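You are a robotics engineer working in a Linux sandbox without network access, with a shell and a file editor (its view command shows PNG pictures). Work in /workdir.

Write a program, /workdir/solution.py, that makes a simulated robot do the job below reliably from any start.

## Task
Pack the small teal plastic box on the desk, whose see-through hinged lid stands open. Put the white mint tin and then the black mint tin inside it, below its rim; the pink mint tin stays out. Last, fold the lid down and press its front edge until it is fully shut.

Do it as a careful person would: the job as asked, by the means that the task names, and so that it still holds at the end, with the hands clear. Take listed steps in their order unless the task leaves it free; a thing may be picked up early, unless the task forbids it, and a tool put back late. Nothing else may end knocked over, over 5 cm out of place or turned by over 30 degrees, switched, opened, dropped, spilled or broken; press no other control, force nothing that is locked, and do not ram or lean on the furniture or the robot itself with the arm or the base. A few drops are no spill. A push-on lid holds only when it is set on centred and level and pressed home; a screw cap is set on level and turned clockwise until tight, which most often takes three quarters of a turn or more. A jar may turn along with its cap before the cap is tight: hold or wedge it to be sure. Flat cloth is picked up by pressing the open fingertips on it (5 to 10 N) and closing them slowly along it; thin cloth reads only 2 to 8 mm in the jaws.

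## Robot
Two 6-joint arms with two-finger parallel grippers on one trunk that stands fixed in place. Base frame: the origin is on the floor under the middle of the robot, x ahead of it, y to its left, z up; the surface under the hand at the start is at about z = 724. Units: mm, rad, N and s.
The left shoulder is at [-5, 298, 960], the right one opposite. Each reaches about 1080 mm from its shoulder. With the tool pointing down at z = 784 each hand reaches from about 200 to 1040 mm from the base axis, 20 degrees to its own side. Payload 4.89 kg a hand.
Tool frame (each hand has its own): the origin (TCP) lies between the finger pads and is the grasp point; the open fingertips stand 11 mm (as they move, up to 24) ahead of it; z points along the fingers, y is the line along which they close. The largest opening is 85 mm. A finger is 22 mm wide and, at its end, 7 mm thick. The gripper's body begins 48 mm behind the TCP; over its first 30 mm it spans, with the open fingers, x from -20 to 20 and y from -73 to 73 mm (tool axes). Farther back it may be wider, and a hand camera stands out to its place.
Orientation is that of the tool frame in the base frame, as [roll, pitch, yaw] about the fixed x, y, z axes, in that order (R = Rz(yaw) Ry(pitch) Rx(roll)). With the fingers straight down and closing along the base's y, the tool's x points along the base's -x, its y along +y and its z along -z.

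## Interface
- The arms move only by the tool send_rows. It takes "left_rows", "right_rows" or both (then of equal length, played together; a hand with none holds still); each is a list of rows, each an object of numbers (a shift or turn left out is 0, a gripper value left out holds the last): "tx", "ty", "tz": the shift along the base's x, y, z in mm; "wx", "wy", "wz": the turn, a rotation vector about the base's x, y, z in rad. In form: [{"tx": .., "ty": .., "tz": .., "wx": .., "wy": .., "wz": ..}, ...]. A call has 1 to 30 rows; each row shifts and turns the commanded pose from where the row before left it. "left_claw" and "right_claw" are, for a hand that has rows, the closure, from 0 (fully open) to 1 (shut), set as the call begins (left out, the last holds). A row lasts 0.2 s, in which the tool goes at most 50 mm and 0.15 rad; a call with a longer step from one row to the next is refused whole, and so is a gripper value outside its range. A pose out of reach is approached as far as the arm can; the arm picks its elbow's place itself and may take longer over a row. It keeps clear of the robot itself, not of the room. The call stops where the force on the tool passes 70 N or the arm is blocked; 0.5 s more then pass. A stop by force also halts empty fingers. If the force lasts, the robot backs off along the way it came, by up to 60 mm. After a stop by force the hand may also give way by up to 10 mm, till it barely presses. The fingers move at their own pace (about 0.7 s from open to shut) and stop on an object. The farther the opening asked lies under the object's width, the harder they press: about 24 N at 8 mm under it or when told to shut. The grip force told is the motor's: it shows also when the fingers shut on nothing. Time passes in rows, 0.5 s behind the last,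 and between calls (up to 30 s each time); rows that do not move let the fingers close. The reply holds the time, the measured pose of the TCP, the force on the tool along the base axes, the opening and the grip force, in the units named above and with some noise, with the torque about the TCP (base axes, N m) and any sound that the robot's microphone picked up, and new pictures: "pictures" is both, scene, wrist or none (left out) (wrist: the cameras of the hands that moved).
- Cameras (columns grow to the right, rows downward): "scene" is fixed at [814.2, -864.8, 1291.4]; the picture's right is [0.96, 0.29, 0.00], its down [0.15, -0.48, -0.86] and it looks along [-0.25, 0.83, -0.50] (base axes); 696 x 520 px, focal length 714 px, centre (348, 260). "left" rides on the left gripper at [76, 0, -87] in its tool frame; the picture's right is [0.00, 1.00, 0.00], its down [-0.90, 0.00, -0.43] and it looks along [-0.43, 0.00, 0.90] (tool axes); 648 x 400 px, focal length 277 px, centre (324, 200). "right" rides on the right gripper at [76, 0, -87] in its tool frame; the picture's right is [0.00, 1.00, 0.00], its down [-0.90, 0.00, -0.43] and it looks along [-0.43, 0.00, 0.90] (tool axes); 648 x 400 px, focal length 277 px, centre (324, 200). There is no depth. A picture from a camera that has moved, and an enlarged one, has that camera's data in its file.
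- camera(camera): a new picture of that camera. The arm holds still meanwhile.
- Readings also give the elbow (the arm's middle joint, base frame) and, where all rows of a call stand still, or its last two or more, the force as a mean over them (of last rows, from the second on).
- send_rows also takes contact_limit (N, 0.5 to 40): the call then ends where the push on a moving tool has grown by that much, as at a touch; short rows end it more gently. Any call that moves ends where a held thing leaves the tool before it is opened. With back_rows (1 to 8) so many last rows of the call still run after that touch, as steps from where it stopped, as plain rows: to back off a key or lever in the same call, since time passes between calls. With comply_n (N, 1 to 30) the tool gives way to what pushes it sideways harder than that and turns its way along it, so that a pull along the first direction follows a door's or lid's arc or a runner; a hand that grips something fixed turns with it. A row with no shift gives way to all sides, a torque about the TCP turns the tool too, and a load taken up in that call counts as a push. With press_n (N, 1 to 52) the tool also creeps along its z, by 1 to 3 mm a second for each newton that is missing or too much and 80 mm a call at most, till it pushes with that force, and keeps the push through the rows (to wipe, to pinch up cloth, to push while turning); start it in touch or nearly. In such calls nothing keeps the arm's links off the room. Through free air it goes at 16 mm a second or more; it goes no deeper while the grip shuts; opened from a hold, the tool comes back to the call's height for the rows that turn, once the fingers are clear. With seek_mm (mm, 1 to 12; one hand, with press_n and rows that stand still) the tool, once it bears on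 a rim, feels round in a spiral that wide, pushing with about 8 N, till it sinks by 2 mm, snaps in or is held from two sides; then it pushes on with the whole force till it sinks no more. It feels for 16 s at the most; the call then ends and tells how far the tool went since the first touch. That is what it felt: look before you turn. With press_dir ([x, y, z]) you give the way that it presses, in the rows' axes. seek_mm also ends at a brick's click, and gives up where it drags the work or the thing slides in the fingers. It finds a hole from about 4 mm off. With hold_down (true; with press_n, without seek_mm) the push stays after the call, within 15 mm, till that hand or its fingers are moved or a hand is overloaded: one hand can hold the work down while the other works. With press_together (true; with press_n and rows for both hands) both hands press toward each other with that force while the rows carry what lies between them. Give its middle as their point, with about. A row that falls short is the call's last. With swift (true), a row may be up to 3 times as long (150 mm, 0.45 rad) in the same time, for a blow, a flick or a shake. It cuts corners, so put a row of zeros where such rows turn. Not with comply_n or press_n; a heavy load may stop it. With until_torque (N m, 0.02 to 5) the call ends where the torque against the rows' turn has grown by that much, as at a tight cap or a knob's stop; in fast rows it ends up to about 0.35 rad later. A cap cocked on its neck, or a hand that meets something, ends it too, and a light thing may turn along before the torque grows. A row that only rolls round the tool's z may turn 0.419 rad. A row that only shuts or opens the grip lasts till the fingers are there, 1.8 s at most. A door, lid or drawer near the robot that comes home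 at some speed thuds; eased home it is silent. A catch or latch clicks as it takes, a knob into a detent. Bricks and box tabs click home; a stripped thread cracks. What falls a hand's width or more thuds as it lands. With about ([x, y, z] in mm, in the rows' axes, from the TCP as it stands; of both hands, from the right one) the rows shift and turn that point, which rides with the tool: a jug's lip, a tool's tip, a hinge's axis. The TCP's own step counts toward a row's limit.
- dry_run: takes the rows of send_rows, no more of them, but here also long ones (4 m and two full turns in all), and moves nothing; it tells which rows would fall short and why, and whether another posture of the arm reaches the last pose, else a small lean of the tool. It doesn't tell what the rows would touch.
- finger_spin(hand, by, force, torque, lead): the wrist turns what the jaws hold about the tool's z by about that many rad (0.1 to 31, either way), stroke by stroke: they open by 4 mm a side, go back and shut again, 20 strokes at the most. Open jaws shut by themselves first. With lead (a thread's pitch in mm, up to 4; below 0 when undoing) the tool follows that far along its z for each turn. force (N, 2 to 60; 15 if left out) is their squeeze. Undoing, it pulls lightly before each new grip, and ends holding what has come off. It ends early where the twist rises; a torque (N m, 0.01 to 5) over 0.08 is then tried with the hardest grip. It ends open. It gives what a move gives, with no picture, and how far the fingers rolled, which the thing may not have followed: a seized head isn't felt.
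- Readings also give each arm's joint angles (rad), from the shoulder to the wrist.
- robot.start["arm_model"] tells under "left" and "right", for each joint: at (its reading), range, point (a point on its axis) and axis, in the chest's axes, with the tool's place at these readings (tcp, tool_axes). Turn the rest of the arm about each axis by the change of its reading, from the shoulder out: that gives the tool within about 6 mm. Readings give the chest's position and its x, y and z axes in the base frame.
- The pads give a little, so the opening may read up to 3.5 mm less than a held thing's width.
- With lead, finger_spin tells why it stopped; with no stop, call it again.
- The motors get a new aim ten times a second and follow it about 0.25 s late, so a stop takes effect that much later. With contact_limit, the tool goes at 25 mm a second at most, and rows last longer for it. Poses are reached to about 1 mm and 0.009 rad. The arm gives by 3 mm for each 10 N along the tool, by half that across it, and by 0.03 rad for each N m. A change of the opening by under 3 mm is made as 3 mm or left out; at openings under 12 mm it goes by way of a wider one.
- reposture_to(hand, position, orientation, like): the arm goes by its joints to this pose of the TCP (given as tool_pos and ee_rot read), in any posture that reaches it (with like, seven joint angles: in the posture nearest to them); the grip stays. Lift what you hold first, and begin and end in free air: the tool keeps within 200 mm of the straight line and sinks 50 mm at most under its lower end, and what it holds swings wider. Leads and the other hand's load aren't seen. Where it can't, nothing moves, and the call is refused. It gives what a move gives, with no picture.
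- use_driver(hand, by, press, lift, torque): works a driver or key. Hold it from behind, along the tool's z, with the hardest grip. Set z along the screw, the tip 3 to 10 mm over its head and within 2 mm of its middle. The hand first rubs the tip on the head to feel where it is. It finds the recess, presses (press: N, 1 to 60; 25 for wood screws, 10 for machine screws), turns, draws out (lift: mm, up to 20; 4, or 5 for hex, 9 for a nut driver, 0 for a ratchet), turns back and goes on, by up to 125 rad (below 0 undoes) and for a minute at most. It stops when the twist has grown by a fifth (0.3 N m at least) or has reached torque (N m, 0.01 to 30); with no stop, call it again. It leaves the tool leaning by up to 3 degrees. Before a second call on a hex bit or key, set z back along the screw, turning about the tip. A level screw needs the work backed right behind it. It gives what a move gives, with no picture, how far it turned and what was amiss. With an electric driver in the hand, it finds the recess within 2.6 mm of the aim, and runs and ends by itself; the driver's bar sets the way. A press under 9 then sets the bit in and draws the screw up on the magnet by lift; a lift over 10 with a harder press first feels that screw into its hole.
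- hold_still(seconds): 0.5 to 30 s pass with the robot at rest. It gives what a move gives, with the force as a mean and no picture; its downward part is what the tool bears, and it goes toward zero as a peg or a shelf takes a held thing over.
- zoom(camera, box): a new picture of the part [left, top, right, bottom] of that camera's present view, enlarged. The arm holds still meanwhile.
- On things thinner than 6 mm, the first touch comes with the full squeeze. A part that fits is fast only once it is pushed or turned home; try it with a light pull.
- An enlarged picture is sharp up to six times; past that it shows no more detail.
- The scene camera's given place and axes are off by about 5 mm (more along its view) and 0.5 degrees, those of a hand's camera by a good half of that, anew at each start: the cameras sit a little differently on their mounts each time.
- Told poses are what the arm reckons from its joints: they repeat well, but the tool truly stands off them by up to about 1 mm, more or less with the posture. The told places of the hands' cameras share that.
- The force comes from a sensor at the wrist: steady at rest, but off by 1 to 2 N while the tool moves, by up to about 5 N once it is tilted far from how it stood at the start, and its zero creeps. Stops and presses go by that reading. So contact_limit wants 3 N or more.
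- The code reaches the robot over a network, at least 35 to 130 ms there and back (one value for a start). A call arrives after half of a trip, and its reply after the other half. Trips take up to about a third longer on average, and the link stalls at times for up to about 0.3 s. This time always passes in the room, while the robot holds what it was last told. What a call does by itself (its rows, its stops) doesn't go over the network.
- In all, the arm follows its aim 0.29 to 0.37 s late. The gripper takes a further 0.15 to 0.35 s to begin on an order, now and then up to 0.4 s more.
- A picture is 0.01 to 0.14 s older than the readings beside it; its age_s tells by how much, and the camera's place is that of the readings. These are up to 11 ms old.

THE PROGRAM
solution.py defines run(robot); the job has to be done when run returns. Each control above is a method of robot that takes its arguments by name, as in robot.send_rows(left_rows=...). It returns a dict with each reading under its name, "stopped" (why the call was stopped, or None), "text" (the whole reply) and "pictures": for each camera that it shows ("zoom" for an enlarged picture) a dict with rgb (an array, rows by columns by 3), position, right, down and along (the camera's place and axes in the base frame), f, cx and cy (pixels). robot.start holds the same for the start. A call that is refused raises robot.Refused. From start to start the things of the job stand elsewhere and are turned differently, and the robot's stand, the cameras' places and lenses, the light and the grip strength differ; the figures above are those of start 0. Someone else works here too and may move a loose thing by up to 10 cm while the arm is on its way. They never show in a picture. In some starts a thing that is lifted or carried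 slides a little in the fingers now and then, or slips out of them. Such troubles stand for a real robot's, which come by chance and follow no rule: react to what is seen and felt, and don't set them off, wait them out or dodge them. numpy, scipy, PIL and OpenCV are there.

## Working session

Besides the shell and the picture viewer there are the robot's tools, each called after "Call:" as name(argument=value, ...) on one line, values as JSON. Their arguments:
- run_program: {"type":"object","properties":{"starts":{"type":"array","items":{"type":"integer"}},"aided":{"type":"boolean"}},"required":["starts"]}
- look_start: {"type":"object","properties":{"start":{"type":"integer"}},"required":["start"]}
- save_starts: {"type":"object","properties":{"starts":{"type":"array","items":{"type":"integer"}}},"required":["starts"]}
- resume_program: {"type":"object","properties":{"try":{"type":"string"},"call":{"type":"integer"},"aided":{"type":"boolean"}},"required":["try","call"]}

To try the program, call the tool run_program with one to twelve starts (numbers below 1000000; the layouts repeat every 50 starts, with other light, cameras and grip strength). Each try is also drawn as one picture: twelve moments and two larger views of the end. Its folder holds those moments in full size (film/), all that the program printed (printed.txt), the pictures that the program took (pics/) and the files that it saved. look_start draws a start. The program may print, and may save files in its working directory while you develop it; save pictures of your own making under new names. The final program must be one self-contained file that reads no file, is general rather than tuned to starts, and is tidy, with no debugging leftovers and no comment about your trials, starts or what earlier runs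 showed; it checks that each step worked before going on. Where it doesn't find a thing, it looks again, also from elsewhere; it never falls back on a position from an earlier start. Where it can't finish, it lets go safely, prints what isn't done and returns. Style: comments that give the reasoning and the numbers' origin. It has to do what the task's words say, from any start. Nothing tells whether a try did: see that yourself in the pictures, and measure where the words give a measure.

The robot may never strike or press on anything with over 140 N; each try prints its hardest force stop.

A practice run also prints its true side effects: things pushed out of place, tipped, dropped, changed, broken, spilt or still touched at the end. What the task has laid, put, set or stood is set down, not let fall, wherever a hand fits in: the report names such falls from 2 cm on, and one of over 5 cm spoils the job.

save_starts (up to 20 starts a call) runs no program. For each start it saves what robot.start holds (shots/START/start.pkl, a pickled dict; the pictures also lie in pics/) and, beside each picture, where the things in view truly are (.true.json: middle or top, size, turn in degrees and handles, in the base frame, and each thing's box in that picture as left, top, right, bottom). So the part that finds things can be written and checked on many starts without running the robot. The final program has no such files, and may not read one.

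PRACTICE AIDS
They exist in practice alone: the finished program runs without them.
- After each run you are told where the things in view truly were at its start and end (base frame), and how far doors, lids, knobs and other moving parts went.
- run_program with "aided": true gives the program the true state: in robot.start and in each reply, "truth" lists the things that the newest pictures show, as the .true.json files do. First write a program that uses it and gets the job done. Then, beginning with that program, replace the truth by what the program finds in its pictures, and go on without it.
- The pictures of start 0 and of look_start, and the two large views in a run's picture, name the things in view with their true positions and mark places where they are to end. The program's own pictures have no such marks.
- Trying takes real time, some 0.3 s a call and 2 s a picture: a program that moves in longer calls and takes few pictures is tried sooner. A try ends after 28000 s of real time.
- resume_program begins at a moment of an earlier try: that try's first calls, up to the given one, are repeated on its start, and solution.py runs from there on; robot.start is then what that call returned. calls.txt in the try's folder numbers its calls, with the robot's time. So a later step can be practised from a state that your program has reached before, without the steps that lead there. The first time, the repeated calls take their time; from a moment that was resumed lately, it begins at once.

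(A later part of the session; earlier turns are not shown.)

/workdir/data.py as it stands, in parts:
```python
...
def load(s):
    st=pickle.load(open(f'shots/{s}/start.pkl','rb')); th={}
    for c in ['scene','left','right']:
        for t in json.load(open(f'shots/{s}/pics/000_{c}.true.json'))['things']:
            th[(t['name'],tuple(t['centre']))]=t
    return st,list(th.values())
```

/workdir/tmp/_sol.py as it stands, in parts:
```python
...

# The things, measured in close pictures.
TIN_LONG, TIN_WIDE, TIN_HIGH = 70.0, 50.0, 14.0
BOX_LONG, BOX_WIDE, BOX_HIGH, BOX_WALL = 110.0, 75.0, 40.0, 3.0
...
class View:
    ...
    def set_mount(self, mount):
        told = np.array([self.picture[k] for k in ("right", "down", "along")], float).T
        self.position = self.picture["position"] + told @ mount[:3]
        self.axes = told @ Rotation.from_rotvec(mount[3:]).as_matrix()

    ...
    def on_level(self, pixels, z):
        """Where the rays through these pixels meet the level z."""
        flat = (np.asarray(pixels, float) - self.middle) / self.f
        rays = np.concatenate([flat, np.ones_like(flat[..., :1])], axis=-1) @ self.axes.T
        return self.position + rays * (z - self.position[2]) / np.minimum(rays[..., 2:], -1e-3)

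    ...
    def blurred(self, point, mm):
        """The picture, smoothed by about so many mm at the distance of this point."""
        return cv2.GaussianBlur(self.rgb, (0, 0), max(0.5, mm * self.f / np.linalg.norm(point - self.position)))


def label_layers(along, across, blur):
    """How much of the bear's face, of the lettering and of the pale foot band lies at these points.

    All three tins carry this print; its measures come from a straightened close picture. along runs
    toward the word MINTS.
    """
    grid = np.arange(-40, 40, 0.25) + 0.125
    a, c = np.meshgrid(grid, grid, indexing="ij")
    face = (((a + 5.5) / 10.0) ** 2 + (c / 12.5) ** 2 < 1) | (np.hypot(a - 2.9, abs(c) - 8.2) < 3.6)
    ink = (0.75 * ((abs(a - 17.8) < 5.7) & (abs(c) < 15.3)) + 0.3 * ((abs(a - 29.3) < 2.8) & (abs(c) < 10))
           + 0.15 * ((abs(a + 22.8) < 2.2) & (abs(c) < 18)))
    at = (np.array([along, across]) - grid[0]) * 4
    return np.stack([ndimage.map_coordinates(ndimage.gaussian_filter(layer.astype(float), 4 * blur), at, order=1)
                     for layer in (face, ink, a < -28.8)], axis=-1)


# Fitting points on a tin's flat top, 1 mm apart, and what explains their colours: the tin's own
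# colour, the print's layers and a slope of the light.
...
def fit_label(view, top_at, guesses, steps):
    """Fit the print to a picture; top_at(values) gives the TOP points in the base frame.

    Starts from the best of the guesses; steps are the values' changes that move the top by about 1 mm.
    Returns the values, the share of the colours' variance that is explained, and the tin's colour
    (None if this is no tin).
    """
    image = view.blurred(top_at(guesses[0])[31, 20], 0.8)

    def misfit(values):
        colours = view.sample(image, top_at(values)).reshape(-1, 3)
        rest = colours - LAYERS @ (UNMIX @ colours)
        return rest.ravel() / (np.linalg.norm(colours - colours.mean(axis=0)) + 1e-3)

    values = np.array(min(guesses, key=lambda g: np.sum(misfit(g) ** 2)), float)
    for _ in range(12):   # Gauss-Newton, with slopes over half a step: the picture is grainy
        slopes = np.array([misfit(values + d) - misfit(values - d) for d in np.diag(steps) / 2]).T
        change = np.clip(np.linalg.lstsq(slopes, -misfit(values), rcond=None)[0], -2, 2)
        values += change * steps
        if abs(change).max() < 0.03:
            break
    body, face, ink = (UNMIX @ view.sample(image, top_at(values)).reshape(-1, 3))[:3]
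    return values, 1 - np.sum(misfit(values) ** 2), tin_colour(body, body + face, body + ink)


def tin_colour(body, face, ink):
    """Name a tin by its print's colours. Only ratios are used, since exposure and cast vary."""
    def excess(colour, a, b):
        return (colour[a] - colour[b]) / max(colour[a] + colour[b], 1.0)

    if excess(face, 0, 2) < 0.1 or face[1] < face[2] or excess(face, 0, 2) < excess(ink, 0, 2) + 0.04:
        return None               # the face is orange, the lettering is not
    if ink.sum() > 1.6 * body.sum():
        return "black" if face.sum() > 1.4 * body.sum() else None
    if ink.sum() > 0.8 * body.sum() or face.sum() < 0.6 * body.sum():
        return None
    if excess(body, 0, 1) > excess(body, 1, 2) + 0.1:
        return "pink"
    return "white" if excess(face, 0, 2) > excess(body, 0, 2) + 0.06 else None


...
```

```bash
cd /workdir && cat runs/00[3-7]*/log.txt runs/00[3-5]*/printed.txt 2>/dev/null | grep -o 'j6 [-0-9.]* .*' | sed 's/^j6 [-0-9.]* //; s/[0-9.]\+/N/g' | sort | uniq -c | sort -rn | cut -c1-420 | head -20; grep -A12 '^hover' runs/006_start21/log.txt | cut -c1-260 | head -34; ls runs/006_start21
```

```text
    287 None []
     46 None ["right joints allow a turn about the tool's z of: [N, -N]"]
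     15 stopped in row N (right hand): the force on the tool changed by as much as was asked; the commanded pose now lies on the row's line, as far along as the tool got ["stopped in row N (right hand): the force on the tool changed by as much as was asked; the commanded pose now lies on the row's line, as far along as "]
      2 stopped in row N (right hand): the held thing left the tool; the commanded pose is now the measured one ['heard: thud', 'stopped in row N (right hand): the held thing left the tool; the commanded pose is now the measured one']
      2 None ['right hand out of reach, approached as far as the arm can: row N (row N: joint N at its end (N is at the shoulder); short by N mm and N rad)']
      2 None ["left joints allow a turn about the tool's z of: [N, -N]"]
      1 stopped in row N (right hand): the held thing left the tool; the commanded pose is now the measured one ['stopped in row N (right hand): the held thing left the tool; the commanded pose is now the measured one']
      1 stopped in row N (right hand): the force on the tool changed by as much as was asked; the commanded pose now lies on the row's line, as far along as the tool got ["stopped in row N (right hand): the force on the tool changed by as much as was asked; the commanded pose now lies on the row's line, as far along as t"]
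      1 stopped in row N (right hand): the force on the tool changed by as much as was asked; the commanded pose now lies on the row's line, as far along as the tool got ["right joints allow a turn about the tool's z of: [N, -N]", "stopped in row N (right hand): the force on the tool changed by as much as was asked; the commanded pose now lies on the row's line, as far along as the tool got"]
      1 None ['right hand out of reach, approached as far as the arm can: row N (row N: the arm would meet the other arm; short by N mm and N rad)', "right joints allow a turn about the tool's z of: [N, -N]"]
      1 None ["right joints allow a turn about the tool's z of: [N, -N]", 'heard: click']
hover [('tin', [664.0, 138.0, 732.0], -38.0, 0, None), ('box', [714.0, -169.0, 745.0], -135.0, 0, None), ('tin', [635.0, 33.0, 732.0], 126.0, 0, None), ('lid', [746.0, -201.0, 808.0], None, None, 100.0), ('tin', [820.0, 100.0, 732.0], -160.0, 0, None)]
   right 19.4 [656.9, 143.4, 770.6] [-3.14, 0.0, 2.473] F [-0.1, -0.4, 0.0] T [0.06, -0.01, 0.01] w 85.3 0.0 j6 1.26 None []
   right 21.5 [656.8, 143.7, 744.2] [-3.14, 0.0, 2.482] F [-0.2, 0.6, 0.0] T [-0.08, -0.04, 0.0] w 85.3 0.0 j6 1.251 None []
   right 23.4 [656.8, 143.6, 744.3] [-3.138, 0.0, 2.482] F [-0.5, 0.4, 0.4] T [-0.12, -0.05, 0.01] w 69.9 24.8 j6 1.251 None []
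gripped [('tin', [664.0, 138.0, 732.0], -38.0, 0, None), ('box', [714.0, -169.0, 745.0], -135.0, 0, None), ('tin', [635.0, 33.0, 732.0], 126.0, 0, None), ('lid', [746.0, -201.0, 808.0], None, None, 100.0), ('tin', [820.0, 100.0, 732.0], -160.0, 0, None)]
   right 25.3 [657.0, 143.6, 939.6] [-3.14, 0.0, 2.482] F [-0.2, 0.7, -0.4] T [-0.11, -0.03, -0.02] w 69.9 24.9 j6 1.251 None []
lifted [('tin', [664.0, 138.0, 928.0], -38.0, 0, None), ('box', [714.0, -169.0, 745.0], -135.0, 0, None), ('tin', [635.0, 33.0, 732.0], 126.0, 0, None), ('lid', [746.0, -201.0, 808.0], None, None, 100.0), ('tin', [820.0, 100.0, 732.0], -160.0, 0, None)]
   right 28.6 [705.4, -159.2, 939.8] [3.138, -0.004, 2.363] F [-0.3, 0.6, -0.3] T [-0.07, -0.05, -0.01] w 69.9 24.6 j6 0.967 None []
over [('tin', [711.0, -165.0, 927.0], -44.0, 0, None), ('box', [714.0, -169.0, 745.0], -135.0, 0, None), ('tin', [635.0, 33.0, 732.0], 126.0, 0, None), ('lid', [746.0, -201.0, 808.0], None, None, 100.0), ('tin', [820.0, 100.0, 732.0], -160.0, 0, None)]
   right 31.1 [705.9, -161.5, 794.8] [-3.14, 0.001, 2.354] F [-0.8, 0.7, -0.4] T [-0.11, -0.13, 0.0] w 69.9 24.7 j6 0.974 None []
rim [('tin', [712.0, -168.0, 780.0], -45.0, 4, None), ('box', [714.0, -169.0, 745.0], -135.0, 0, None), ('tin', [635.0, 33.0, 732.0], 126.0, 0, None), ('lid', [746.0, -201.0, 808.0], None, None, 100.0), ('tin', [820.0, 100.0, 732.0], -160.0, 0, None)]
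   right 35.3 [705.2, -160.1, 752.0] [-3.141, 0.003, 2.354] F [0.1, 0.2, 1.2] T [-0.02, -0.06, 0.0] w 69.9 24.9 j6 0.977 stopped in row 18 (right hand): the force on the tool changed by as much as was asked; the commanded pose now lies on the row's line, as fa
   right 37.2 [705.2, -160.1, 752.0] [-3.14, 0.001, 2.354] F [-0.1, 0.0, 0.3] T [0.0, -0.03, -0.01] w 74.1 0.0 j6 0.977 None []
--
hover [('tin', [711.0, -167.0, 736.0], -45.0, 0, None), ('box', [714.0, -169.0, 745.0], -135.0, 0, None), ('tin', [635.0, 33.0, 732.0], 126.0, 0, None), ('lid', [746.0, -201.0, 808.0], None, None, 100.0), ('tin', [820.0, 100.0, 732.0], -160.0, 0, None)]
   right 45.6 [629.0, 40.2, 769.7] [3.14, 0.0, 2.197] F [0.7, -0.5, -0.6] T [0.07, 0.1, 0.0] w 84.8 0.1 j6 1.442 None []
   right 47.7 [630.3, 40.1, 744.5] [3.14, 0.0, 2.197] F [-0.5, 0.3, 0.7] T [-0.06, -0.07, 0.0] w 84.8 0.1 j6 1.44 None []
   right 49.9 [630.3, 40.1, 744.7] [3.14, 0.0, 2.197] F [-0.3, 0.6, 1.2] T [-0.09, -0.07, 0.0] w 69.9 25.0 j6 1.44 None []
gripped [('tin', [711.0, -167.0, 736.0], -45.0, 0, None), ('box', [714.0, -169.0, 745.0], -135.0, 0, None), ('tin', [635.0, 33.0, 732.0], 126.0, 0, None), ('lid', [746.0, -201.0, 808.0], None, None, 100.0), ('tin', [820.0, 100.0, 732.0], -160.0, 0, None)]
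   right 51.7 [629.6, 39.5, 939.7] [3.14, 0.0, 2.197] F [-0.9, -0.5, -0.7] T [0.07, -0.12, -0.01] w 69.9 24.6 j6 1.44 None []
lifted [('tin', [711.0, -167.0, 736.0], -45.0, 0, None), ('box', [714.0, -169.0, 745.0], -135.0, 0, None), ('tin', [634.0, 32.0, 927.0], 126.0, 0, None), ('lid', [746.0, -201.0, 808.0], None, None, 100.0), ('tin', [820.0, 100.0, 732.0], -160.0, 0, None)]
   right 53.7 [706.1, -159.9, 939.3] [3.14, 0.0, 2.354] F [-0.6, -0.2, -0.7] T [0.02, -0.07, 0.0] w 69.9 24.7 j6 0.976 None []
over [('tin', [711.0, -167.0, 736.0], -45.0, 0, None), ('box', [714.0, -169.0, 745.0], -135.0, 0, None), ('tin', [712.0, -166.0, 927.0], 135.0, 0, None), ('lid', [746.0, -201.0, 808.0], None, None, 100.0), ('tin', [820.0, 100.0, 732.0], -160.0, 0, None)]
   right 55.4 [705.5, -160.6, 795.2] [3.138, 0.0, 2.354] F [0.4, 0.1, -0.3] T [-0.01, 0.05, 0.0] w 69.9 24.6 j6 0.974 None []
rim [('tin', [711.0, -167.0, 736.0], -45.0, 0, None), ('box', [714.0, -169.0, 745.0], -135.0, 0, None), ('tin', [711.0, -167.0, 781.0], 135.0, 4, None), ('lid', [746.0, -201.0, 808.0], None, None, 100.0), ('tin', [820.0, 100.0, 732.0], -160.0, 0, None)]
   right 58.6 [706.1, -160.4, 765.9] [3.14, 0.0, 2.363] F [0.1, 0.2, 0.7] T [0.0, -0.01, 0.01] w 69.9 24.7 j6 0.965 stopped in row 13 (right hand): the force on the tool changed by as much as was asked; the commanded pose now lies on the row's line, as far alo
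   right 60.5 [706.1, -160.4, 765.9] [3.14, 0.0, 2.363] F [0.4, -0.1, 0.2] T [0.02, 0.05, 0.01] w 74.1 0.0 j6 0.965 None []
calls.txt
film
film.png
log.txt
pics
printed.txt
rec.pkl
solution.py
```

```bash
cd /workdir && cat > src/a_head.py <<'E'
"""Pack the white and then the black mint tin into the teal box and shut its lid.

The box is 104 x 69 mm inside and a finger is 14 mm thick, so a tin only goes in when it is held by
its two ends, lengthwise in the box, with the hand camera on the side away from the lid. The right
hand does that. A tin that it cannot reach, or cannot take that way, is first moved to a free place.

Lengths are in mm. A "pose" is (x, y, heading): for a hand, the heading points from the fingers to
the camera; for a tin, along its long side; for the box, from the hinge to the front.
"""
import cv2
import numpy as np
from scipy import ndimage
from scipy.optimize import least_squares
from scipy.spatial import ConvexHull
from scipy.spatial.transform import Rotation

UP = np.array([0.0, 0.0, 1.0])
DESK = 724.5                    # height of the desk as the task gives it; touches allow for the rest
AREA = np.array([480.0, 940.0, -520.0, 380.0])   # x0, x1, y0, y1: the desk within the arms' reach

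# The things, measured in close pictures.
TIN_LONG, TIN_WIDE, TIN_HIGH = 70.0, 50.0, 14.0
BOX_LONG, BOX_WIDE, BOX_HIGH, BOX_WALL = 110.0, 75.0, 40.0, 3.0
LID_LONG, LID_THICK = 83.0, 4.0  # hinge to front edge; it turns about the middle of its thickness
RIM = DESK + BOX_HIGH
HINGE_Z = RIM + LID_THICK / 2
TALL = DESK + 180               # no cup, bottle or laptop on the desk stands higher


class Trouble(Exception):
    """A step did not work; the text says what was seen or felt."""


def wrap(angle):
    return (angle + np.pi) % (2 * np.pi) - np.pi


def toward(heading):
    return np.array([np.cos(heading), np.sin(heading), 0.0])


def placed(pose, points):
    """Points given as (along the heading, to its left, height) at a pose, in the base frame."""
    axes = np.array([toward(pose[2]), toward(pose[2] + np.pi / 2), UP])
    return np.asarray(points, float) @ axes + [pose[0], pose[1], 0.0]


def shifted(pose, ahead=0.0, turn=0.0):
    return np.array([*placed(pose, [ahead, 0, 0])[:2], pose[2] + turn])


def at_height(points, z):
    return np.concatenate([points[..., :2], np.full_like(points[..., :1], z)], axis=-1)


def within(points, area):
    return np.all((points[..., :2] > area[0::2]) & (points[..., :2] < area[1::2]), axis=-1)


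def outline(half_x, half_y, z, step=3.0):
    """Points round a level rectangle whose corners are rounded by 4 mm, as the things' are."""
    arcs = [(sx * (half_x - 4) + 4 * np.cos(a), sy * (half_y - 4) + 4 * np.sin(a))
            for k, (sx, sy) in enumerate([(1, 1), (-1, 1), (-1, -1), (1, -1)])
            for a in np.linspace(k, k + 1, 3) * np.pi / 2]
    return at_height(np.concatenate([np.linspace(p, q, int(np.hypot(*np.subtract(q, p)) / step) + 1, endpoint=False)
                                     for p, q in zip(arcs, arcs[1:] + arcs[:1])]), z)


def lid_points(opening, radii, across, face=0.0):
    """Points of the lid in the box's frame; face is their distance from its middle plane, outward."""
    r, s = np.broadcast_arrays(np.asarray(radii, float), np.asarray(across, float))
    cos, sin = np.cos(opening), np.sin(opening)
    return np.stack([r * cos - face * sin - BOX_WIDE / 2, s, HINGE_Z + r * sin + face * cos], axis=-1)


E
cat > src/b_see.py <<'E'
# ---------------------------------------------------------------- seeing

class View:
    """One camera's picture in a reply. mount is the camera's error in its own axes: shift, then turn."""

    def __init__(self, reply, camera, mount):
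        self.camera, self.picture = camera, reply["pictures"][camera]
        self.rgb = np.asarray(self.picture["rgb"], np.float32)
        self.f = self.picture["f"]
        self.middle = np.array([self.picture["cx"], self.picture["cy"]]) - 0.5   # in array indices
        self.set_mount(mount)

    def set_mount(self, mount):
        told = np.array([self.picture[k] for k in ("right", "down", "along")], float).T
        self.position = self.picture["position"] + told @ mount[:3]
        self.axes = told @ Rotation.from_rotvec(mount[3:]).as_matrix()

    def pixels(self, points):
        local = (np.asarray(points) - self.position) @ self.axes
        return self.middle + self.f * local[..., :2] / np.maximum(local[..., 2:], 1.0)

    def on_level(self, pixels, z):
        """Where the rays through these pixels meet the level z."""
        flat = (np.asarray(pixels, float) - self.middle) / self.f
        rays = np.concatenate([flat, np.ones_like(flat[..., :1])], axis=-1) @ self.axes.T
        return self.position + rays * (z - self.position[2]) / np.minimum(rays[..., 2:], -1e-3)

    def shows(self, points, border=1):
        """Whether points lie in the picture, and not in the lower corners that the own fingers fill."""
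        pixels = self.pixels(points)
        right, down = np.moveaxis((pixels - self.middle) / self.f, -1, 0)
        fingers = (down > 0.13) & (abs(right) > 0.33) & (down > 0.6 * abs(right) - 0.2) & (self.camera != "scene")
        return np.all((pixels > border) & (pixels < np.array(self.rgb.shape[1::-1]) - 1 - border), axis=-1) & ~fingers

    def sample(self, image, points, shift=0.0):
        """The image's values at a 2-D array of points, or so many pixels beside them."""
        return cv2.remap(image, (self.pixels(points) + shift).astype(np.float32), None, cv2.INTER_LINEAR,
                         borderMode=cv2.BORDER_REPLICATE)

    def blurred(self, point, mm):
        """The picture, smoothed by about so many mm at the distance of this point."""
        return cv2.GaussianBlur(self.rgb, (0, 0), max(0.5, mm * self.f / np.linalg.norm(point - self.position)))


def label_layers(along, across):
    """How much of the bear's face, of the lettering and of the pale foot band lies at these points.

    All three tins carry this print; its measures come from a straightened close picture. along runs
    toward the word MINTS. It is blurred by 1.1 mm, about as the pictures are.
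    """
    grid = np.arange(-40, 40, 0.25) + 0.125
    a, c = np.meshgrid(grid, grid, indexing="ij")
    face = (((a + 5.5) / 10.0) ** 2 + (c / 12.5) ** 2 < 1) | (np.hypot(a - 2.9, abs(c) - 8.2) < 3.6)
    ink = (0.75 * ((abs(a - 17.8) < 5.7) & (abs(c) < 15.3)) + 0.3 * ((abs(a - 29.3) < 2.8) & (abs(c) < 10))
           + 0.15 * ((abs(a + 22.8) < 2.2) & (abs(c) < 18)))
    at = (np.array([along, across]) - grid[0]) * 4
    return np.stack([ndimage.map_coordinates(ndimage.gaussian_filter(layer.astype(float), 4.4), at, order=1)
                     for layer in (face, ink, a < -28.8)], axis=-1)


# Fitting points on a tin's flat top, 1 mm apart, and what explains their colours: the tin's own
# colour, the print's layers and a slope of the light.
TOP = at_height(np.stack(np.meshgrid(np.arange(-31.0, 32), np.arange(-20.0, 21), indexing="ij"), axis=-1), 0.0)
LAYERS = np.column_stack([np.ones(TOP[..., 0].size), label_layers(TOP[..., 0], TOP[..., 1]).reshape(-1, 3),
                          TOP[..., :2].reshape(-1, 2) / 30])
UNMIX = np.linalg.pinv(LAYERS)


def fit_label(view, top_at, guesses, steps):
    """Fit the print to a picture; top_at(values) gives the TOP points in the base frame.

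    Starts from the best of the guesses; steps are the values' changes that move the top by about 1 mm.
    Returns the values, the share of the colours' variance that is explained, and the tin's colour
    (None if this is no tin).
    """
    image = view.blurred(top_at(guesses[0]).mean(axis=(0, 1)), 0.8)

    def misfit(values):
        colours = view.sample(image, top_at(values)).reshape(-1, 3)
        rest = colours - LAYERS @ (UNMIX @ colours)
        return rest.ravel() / (np.linalg.norm(colours - colours.mean(axis=0)) + 1e-3)

    values = np.array(min(guesses, key=lambda g: np.sum(misfit(g) ** 2)), float)
    for _ in range(15):   # Gauss-Newton, with slopes over a whole step: the picture is grainy
        slopes = np.array([misfit(values + d) - misfit(values - d) for d in np.diag(steps) / 2]).T
        change = np.clip(np.linalg.lstsq(slopes, -misfit(values), rcond=None)[0], -2, 2)
        values += change * steps
        if abs(change).max() < 0.03:
            break
    body, face, ink = (UNMIX @ view.sample(image, top_at(values)).reshape(-1, 3))[:3]
    share = 1 - np.sum(misfit(values) ** 2)
    return values, share, tin_colour(body, body + face, body + ink) if share > 0.66 else None


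def tin_colour(body, face, ink):
    """Name a tin by its print's colours. Only ratios are used, since exposure and cast vary."""
    def excess(colour, a, b):
        return (colour[a] - colour[b]) / max(colour[a] + colour[b], 1.0)

    if excess(face, 0, 2) < 0.1 or face[1] < face[2] or excess(face, 0, 2) < excess(ink, 0, 2) + 0.04:
        return None               # the face is orange, the lettering is not
    if ink.sum() > 1.6 * body.sum():
        return "black" if face.sum() > 1.4 * body.sum() else None
    if ink.sum() > 0.8 * body.sum() or face.sum() < 0.6 * body.sum():
        return None
    if excess(body, 0, 1) > excess(body, 1, 2) + 0.1:
        return "pink"
    return "white" if excess(face, 0, 2) > excess(body, 0, 2) + 0.06 else None


def find_tins(view, z=DESK + TIN_HIGH):
    """The tins that lie flat with their tops at z: colour -> (share explained, pose).

    The picture is straightened to 2 mm a pixel and searched for the bear's face, a spot 22 mm across
    that is yellower than any of the tins round it. The whole print is then fitted at the best spots.
    """
    level = at_height(GRID, z)
    flat = view.sample(view.blurred(view.on_level(view.middle, z), 1.2), level)
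    yellow = flat[..., 1] - flat[..., 2]
    radius = np.hypot(*np.mgrid[-20:21:CELL, -20:21:CELL])
    disc = (radius <= 19).astype(np.float32)
    spot = np.clip((12.5 - radius) / 3, 0, 1)
    spot = (spot - np.average(spot, weights=disc)) * disc
    spread = cv2.filter2D(yellow ** 2, -1, disc) - cv2.filter2D(yellow, -1, disc) ** 2 / disc.sum()
    # The added 9 a pixel stands for the grain: it keeps the bare desk from scoring.
    score = cv2.filter2D(yellow, -1, spot / np.linalg.norm(spot)) / np.sqrt(abs(spread) + 9 * disc.sum())
    peaks = np.argwhere((score == ndimage.maximum_filter(score, 9)) & (score > 0.5)
                        & view.shows(level, 8) & within(level, AREA))
    found = {}
    for i, j in sorted(peaks, key=lambda p: -score[tuple(p)])[:8]:
        guesses = [shifted((*GRID[i, j], turn), 4.5) for turn in np.radians(np.arange(0, 360, 15))]
        pose, share, colour = fit_label(view, lambda p: placed(p, TOP + z * UP), guesses, np.array([1, 1, 0.04]))
        if colour and share > found.get(colour, (0,))[0] and view.shows(placed(pose, TOP + z * UP)).all():
            found[colour] = (share, pose)
    return found


def calibrate(sightings):
    """The cameras' mount errors from tins seen on the desk: (view, colour, pose, pixels of MARKS) each.

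    The told cameras are off by about 3 mm and 0.3 degrees, the scene camera by twice that, which is
    more than the fingers have to spare in the box. The true mounts are those with which all pictures
    put a tin in the same place. A tin may be moved meanwhile, so places are told apart.
    """
    places, marks = [], []
    for view, colour, pose, pixels in sightings:
        same = [k for k, (c, p) in enumerate(places)
                if c == colour and np.hypot(*(p - pose)[:2]) < 20 and abs(wrap(p[2] - pose[2])) < 0.06]
        if not same:
            places.append((colour, pose))
        marks.append((view, same[-1] if same else len(places) - 1, pixels))

    def misfit(values):
        mounts, poses = values[:18].reshape(3, 6), values[18:].reshape(-1, 3)
        errors = [(mounts / np.outer([1, 1, 2], [3, 3, 3, 0.006, 0.006, 0.006])).ravel()]
        for view, k, pixels in marks:
            view.set_mount(mounts[CAMERAS.index(view.camera)])
            errors.append((view.pixels(placed(poses[k], MARKS)) - pixels).ravel() / 0.4)   # good to 0.4 pixels
        return np.concatenate(errors)

    values = np.concatenate([np.zeros(18), *(pose for _, pose in places)])
    for loss in ("soft_l1", "cauchy"):
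        values = least_squares(misfit, values, loss=loss, f_scale=1.5, x_scale="jac", max_nfev=25).x
    return dict(zip(CAMERAS, values[:18].reshape(3, 6)))


E
cat > src/c_box.py <<'E'
def teal_outline(view):
    """Pixels round the teal patches on the desk."""
    red, green, blue = cv2.split(cv2.GaussianBlur(view.rgb, (0, 0), 1.0))
    # (G - R) / (G + R) is 0.4 on the box, 0.15 through its lid and below 0 on the desk; the bottle is bluer.
    teal = (green - red > 0.17 * (green + red + 10)) & (blue < 1.15 * green)
    contours = cv2.findContours(teal.astype(np.uint8), cv2.RETR_EXTERNAL, cv2.CHAIN_APPROX_NONE)[0]
    patches = [c[:, 0] for c in contours
               if cv2.contourArea(c) > 300 and within(view.on_level(c[:, 0].mean(axis=0), RIM), AREA)]
    return np.concatenate(patches).astype(float) if patches else np.zeros((0, 2))


def fit_box(views, guess=None):
    """The box's pose (without a guess, the heading may be half a turn off), or None if it isn't seen."""
    seen = [(view, pixels[::3]) for view in views if len(pixels := teal_outline(view))]
    if not seen:
        return None
    shell = np.concatenate([outline(BOX_WIDE / 2, BOX_LONG / 2, z, step=200) for z in (DESK, RIM)])

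    def gaps(pose):
        """How far each outline pixel lies outside the silhouette; the blur draws it in by 1.4 pixels."""
        sides = [ConvexHull(view.pixels(placed(pose, shell))).equations for view, _ in seen]
        return np.concatenate([(pixels @ s[:, :2].T + s[:, 2]).max(axis=1) for (_, pixels), s in zip(seen, sides)]) + 1.4

    def fit(start, slack):
        def misfit(pose):
            # Teal can't lie outside the silhouette, but the lid, the label or the hand may hide some of it.
            gap = gaps(pose)
            return gap / (1 + (gap / np.where(gap > 0, 8 * slack, slack)) ** 2) ** 0.45
        return least_squares(misfit, start, x_scale=[1, 1, 0.02], max_nfev=25)

    middle = np.median([view.on_level(pixels.mean(axis=0), RIM - BOX_HIGH / 2) for view, pixels in seen], axis=0)
    starts = [guess] if guess is not None else [(*middle[:2], turn) for turn in np.radians([0, 45, 90, 135])]
    pose = fit(min((fit(start, 4.0) for start in starts), key=lambda f: f.cost).x, 1.5).x
    gap = gaps(pose)
    fit_box.info = (np.mean(abs(gap) < 1.5).round(2), np.sum(abs(gap) < 1.5), np.mean(gap > 3).round(2))
    return pose if np.mean(abs(gap) < 1.5) > 0.2 and np.mean(gap > 3) < 0.1 else None


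def lid_evidence(views, pose, opening):
    """How well the pictures show the lid's free edges at this opening.

    The lid is milky, so whatever lies behind it looks greyer than just beside it.
    """
    run = np.linspace(0, 1, 24)
    edges = [(15 + (LID_LONG - 18) * run, side * BOX_LONG / 2) for side in (-1, 1)]
    edges += [(LID_LONG, side * (BOX_LONG / 2 - 3) * run) for side in (-1, 1)]
    lines = placed(pose, [lid_points(opening, *edge) for edge in edges])
    steps = []
    for view in views:
        pixels = view.pixels(lines)
        normal = (pixels[:, -1:] - pixels[:, :1])[..., ::-1] * [1, -1]
        inward = normal * np.sign(np.sum(normal * (pixels.mean(axis=(0, 1)) - pixels[:, :1]), axis=-1, keepdims=True))
        inward *= 3 / (np.linalg.norm(normal, axis=-1, keepdims=True) + 1e-9)
        tint = abs(view.rgb[..., 0] - view.rgb[..., 2]) / (view.rgb[..., 0] + view.rgb[..., 2] + 10)
        step = np.median(view.sample(tint, lines, -inward) - view.sample(tint, lines, inward), axis=1)
        steps += list(np.clip(step, -0.06, 0.06)[view.shows(lines, 4).all(axis=1)])
    return np.sum(steps) / (len(steps) + 2)


def find_clutter(views):
    """The GRID cells over which the cup, the bottle or the laptop stands.

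    They are dark or blue, which the desk is not. A point in the air, at the height of the hand's
    wide parts, is taken for free as soon as one picture shows anything else along the ray through it.
    """
    levels = [at_height(GRID, DESK + height) for height in (100, 130)]
    seen, free = np.zeros((2, len(levels), *GRID.shape[:2]), int)
    for view in views:
        rgb = cv2.GaussianBlur(view.rgb, (0, 0), 1.5)
        bright = rgb.sum(axis=-1)
        solid = (bright < 0.5 * np.percentile(bright, 75)) | (rgb[..., 2] > 1.15 * rgb[..., 0])
        solid = ndimage.binary_closing(np.pad(solid, 6, "edge"), iterations=6)[6:-6, 6:-6]   # over highlights
        for k, level in enumerate(levels):
            shown = view.shows(level)
            seen[k] += shown
            free[k] += shown & (view.sample(solid.astype(np.float32), level) < 0.1)
    return ndimage.binary_opening(((seen >= 2) & (free == 0)).any(axis=0), iterations=3)


E
python3 - <<'E'
p='/workdir/src/a_head.py'; s=open(p).read()
s=s.replace('''
# The things, measured''','''CELL = 2.0                      # maps of the desk cover AREA and a hand's width round it
GRID = np.moveaxis(np.mgrid[AREA[0] - 130:AREA[1] + 130:CELL, AREA[2] - 130:AREA[3] + 130:CELL], 0, -1)
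CAMERAS = ("right", "left", "scene")

# The things, measured''')
s=s.replace('''

class Trouble''','''MARKS = np.array([[-25.0, 0, DESK + TIN_HIGH], [25.0, 0, DESK + TIN_HIGH]])   # two points on a tin's top


class Trouble''')
open(p,'w').write(s)
E
cat > t7.py <<'E'
import numpy as np, pickle
def run(robot):
    pass
E
cat > /workdir/src/d_hand.py <<'E'
# ---------------------------------------------------------------- moving

TRAVEL_Z = TALL + 45            # the fingertips, up to 24 below the TCP, pass over everything
LEAN = np.radians(6)            # toward the camera: in the box this keeps the hand's back off the lid
HANG = 18.5                     # a gripped tin's bottom below the TCP: tips at 16.4, 2 over the desk


def attitude(heading, lean):
    return Rotation.from_euler("ZYX", [heading, lean, np.pi])


class Hand:
    """One arm, with its fingers down. A "state" is the TCP's (x, y, heading, z, lean)."""

    def __init__(self, robot, side):
        self.robot, self.side, self.reply = robot, side, robot.start
        self.shoulder = np.add(robot.start["chest position"], robot.start["arm_model"][side]["point"][0])[:2]
        self.aim = self.state()

    def rest_heading(self, poses):
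        """The heading at which the wrist is in the middle of its range; it sits 130 beside the arm's plane."""
        x, y = np.moveaxis(poses[..., :2] - self.shoulder, -1, 0)
        return np.pi + np.arctan2(y, x) + np.sign(self.shoulder[1]) * np.arcsin(130 / np.maximum(np.hypot(x, y), 131))

    def unwound(self, pose):
        """The pose with its heading as the wrist gets there; the wrist lacks 6 degrees to a half turn each way."""
        rest = self.rest_heading(pose)
        return np.array([*pose[:2], rest + np.clip(wrap(pose[2] - rest), -3.04, 3.04)])

    def reaches(self, poses):
        return np.linalg.norm(poses[..., :2] - self.shoulder, axis=-1) < 880   # fingers down, the arm ends at 890

    def measured_turn(self):
        return Rotation.from_euler("xyz", self.reply[self.side + "_ee_rot"])

    def state(self):
        x, y, z = self.reply[self.side + "_tool_pos"]
        heading, lean, _ = self.measured_turn().as_euler("ZYX")
        rest = self.rest_heading(np.array([x, y]))
        return np.array([x, y, rest + wrap(heading - rest), z, lean])

    def width(self):
        return self.reply[self.side + "_gripper_width"]

    def send(self, rows, opening=None, **options):
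        if opening is not None:
            options[self.side + "_claw"] = float(np.clip(1 - opening / 85, 0, 1))
        self.reply = self.robot.send_rows(**{self.side + "_rows": rows}, **options)
        return self.reply["stopped"]

    def set_opening(self, opening):
        self.send([{}] * 3, opening)

    def move(self, states, step=40.0, **options):
        """Go through the states by at most step a row. Returns why the hand stopped early, or None."""
        # The hand settles up to 1 mm off its aim. Counting from halfway between aim and reading
        # neither piles that up nor overshoots by it.
        path = [(self.aim + self.state()) / 2]
        for goal in np.atleast_2d(states):
            way = goal - path[-1]
            count = max(np.linalg.norm(way[[0, 1, 3]]) / step, np.hypot(way[2], way[4]) / 0.13)
            path += list(np.linspace(path[-1], goal, int(count) + 2)[1:])
        turns = [attitude(state[2], state[4]) for state in path]
        turns[0] = Rotation.concatenate([turns[0], self.measured_turn()]).mean()
        rows = [dict(zip(("tx", "ty", "tz", "wx", "wy", "wz"), map(float, [*(b - a)[[0, 1, 3]], *(q * p.inv()).as_rotvec()])))
                for a, b, p, q in zip(path, path[1:], turns, turns[1:])]
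        stopped = None
        while rows and not stopped:
            stopped, rows = self.send(rows[:30], **options), rows[30:]
        miss = (path[-1] - self.state()) * [1, 1, 100, 1, 100]
        if not stopped and np.linalg.norm(miss) > 6:
            stopped = f"the {self.side} hand fell short of its aim"
        self.aim = self.state() if stopped else path[-1]
        return stopped

    def go(self, states, step=40.0, **options):
        """A move through free air."""
        if stopped := self.move(states, step, **options):
            raise Trouble(stopped)

    def above(self, z):
        return np.array([*self.aim[:3], z, self.aim[4]])

    def rise(self, z=TRAVEL_Z):
        if self.aim[3] < z - 1:
            self.go(self.above(z))

    def travel(self, pose, z=TRAVEL_Z, lean=0.0, **options):
        """Take the empty hand to a pose: straight up, across over everything, straight down."""
        pose, level = self.unwound(pose), max(z, TRAVEL_Z)
        self.rise()
        self.go([(*pose, level, lean)] + [(*pose, z, lean)] * int(z < level), **options)

    def touch(self, z):
        """Sink toward z until the hand meets something with 4 N; returns the height where it ends."""
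        self.move(self.above(z), 4.0, contact_limit=4.0)
        return self.state()[3]

    def park(self):
        """Beside the trunk, where the other arm has the whole desk."""
        self.travel(np.array([self.shoulder[0] + 360, 1.07 * self.shoulder[1], np.pi]), TRAVEL_Z + 100)


def hand_points(opening, lean, load=None):
    """Points round the undersides of a hand's parts: (toward the camera, to the left, above the TCP).

    The parts are the fingers, their links, the block at the back, the camera and the round body,
    measured in the scene picture; load is the held tin's half size.
    """
    parts = [(-11, 11, opening / 2 + 14, -17, 30), (-20, 20, 73, 30, 95), (-55, 0, 16, 82, 117),
             (0, 98, 14, 81, 135), (-36, 36, 36, 95, 160)]
    if load is not None:
        parts.append((-load[0], load[0], load[1], -HANG, 0))
    points = []
    for back, front, half, low, high in parts:
        back, front = back + low * np.sin(lean), front + high * np.sin(lean)
        points.append(outline((front - back) / 2, half, low - front * np.sin(lean), step=6) + [(front + back) / 2, 0, 0])
    return np.concatenate(points)


def cells(x, y):
    return tuple(np.clip(np.rint((v - GRID[0, 0, k]) / CELL).astype(int), 0, GRID.shape[k] - 1) for k, v in enumerate((x, y)))


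def lowest(poses, points, tops):
    """For each pose, the lowest height of the TCP at which the hand's points stay over a map of tops."""
    x, y, heading = np.moveaxis(np.asarray(poses), -1, 0)[..., None]
    cos, sin = np.cos(heading), np.sin(heading)
    under = tops[cells(x + cos * points[:, 0] - sin * points[:, 1], y + sin * points[:, 0] + cos * points[:, 1])]
    return (under - points[:, 2]).max(axis=-1)


def low_route(start, goal, need, risk):
    """States (x, y, heading, z) from start to goal, for a hand that has to stay over need(poses).

    A tin that slips should not fall far, so the way round a thing is preferred to the way over it.
    Two corners are drawn at random, ever closer to the best so far; risk(poses) is what a mm costs.
    """
    def through(corners, count):
        return np.concatenate([np.linspace(corners[..., k, :], corners[..., k + 1, :], count, axis=-2)
                               for k in range(3)], axis=-2)

    scale = np.array([1, 1, 80])   # the hand's parts lie about 80 from its axis
    random = np.random.default_rng(0)
    best = np.linspace(start, goal, 4)
    for spread in (130, 90, 50, 25, 12):
        corners = best + random.normal(size=(120, 4, 3)) * np.outer([0, 1, 1, 0], [1, 1, 0.006]) * spread
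        corners[0] = best
        paths = through(corners, 16)
        heights = need(paths) - DESK
        lengths = np.linalg.norm(np.diff(paths, axis=1) * scale, axis=-1)
        costs = np.sum(lengths * (risk(paths) + heights / 30)[:, 1:], axis=1) + 12 * heights.max(axis=1)
        best = corners[np.argmin(costs)]
    run = np.append(0, np.cumsum(np.linalg.norm(np.diff(best, axis=0) * scale, axis=1) + 1e-6))
    marks = np.linspace(0, run[-1], 5 * int(run[-1] / 22 + 1) + 1)   # a state for every fifth mark
    path = np.column_stack([np.interp(marks, run, column) for column in best.T])
    # High enough from a row before a thing to a row behind it, with ramps of 45 degrees.
    heights = (need(path) - np.maximum(abs(marks[:, None] - marks) - 22, 0)).max(axis=1)
    return np.column_stack([path, heights])[::5]


E
rm t7.py; python3 -c "from lib import *; print(len(hand_points(82,LEAN,(25,35))), GRID.shape)"
```

```text
306 (360, 580, 2)
```

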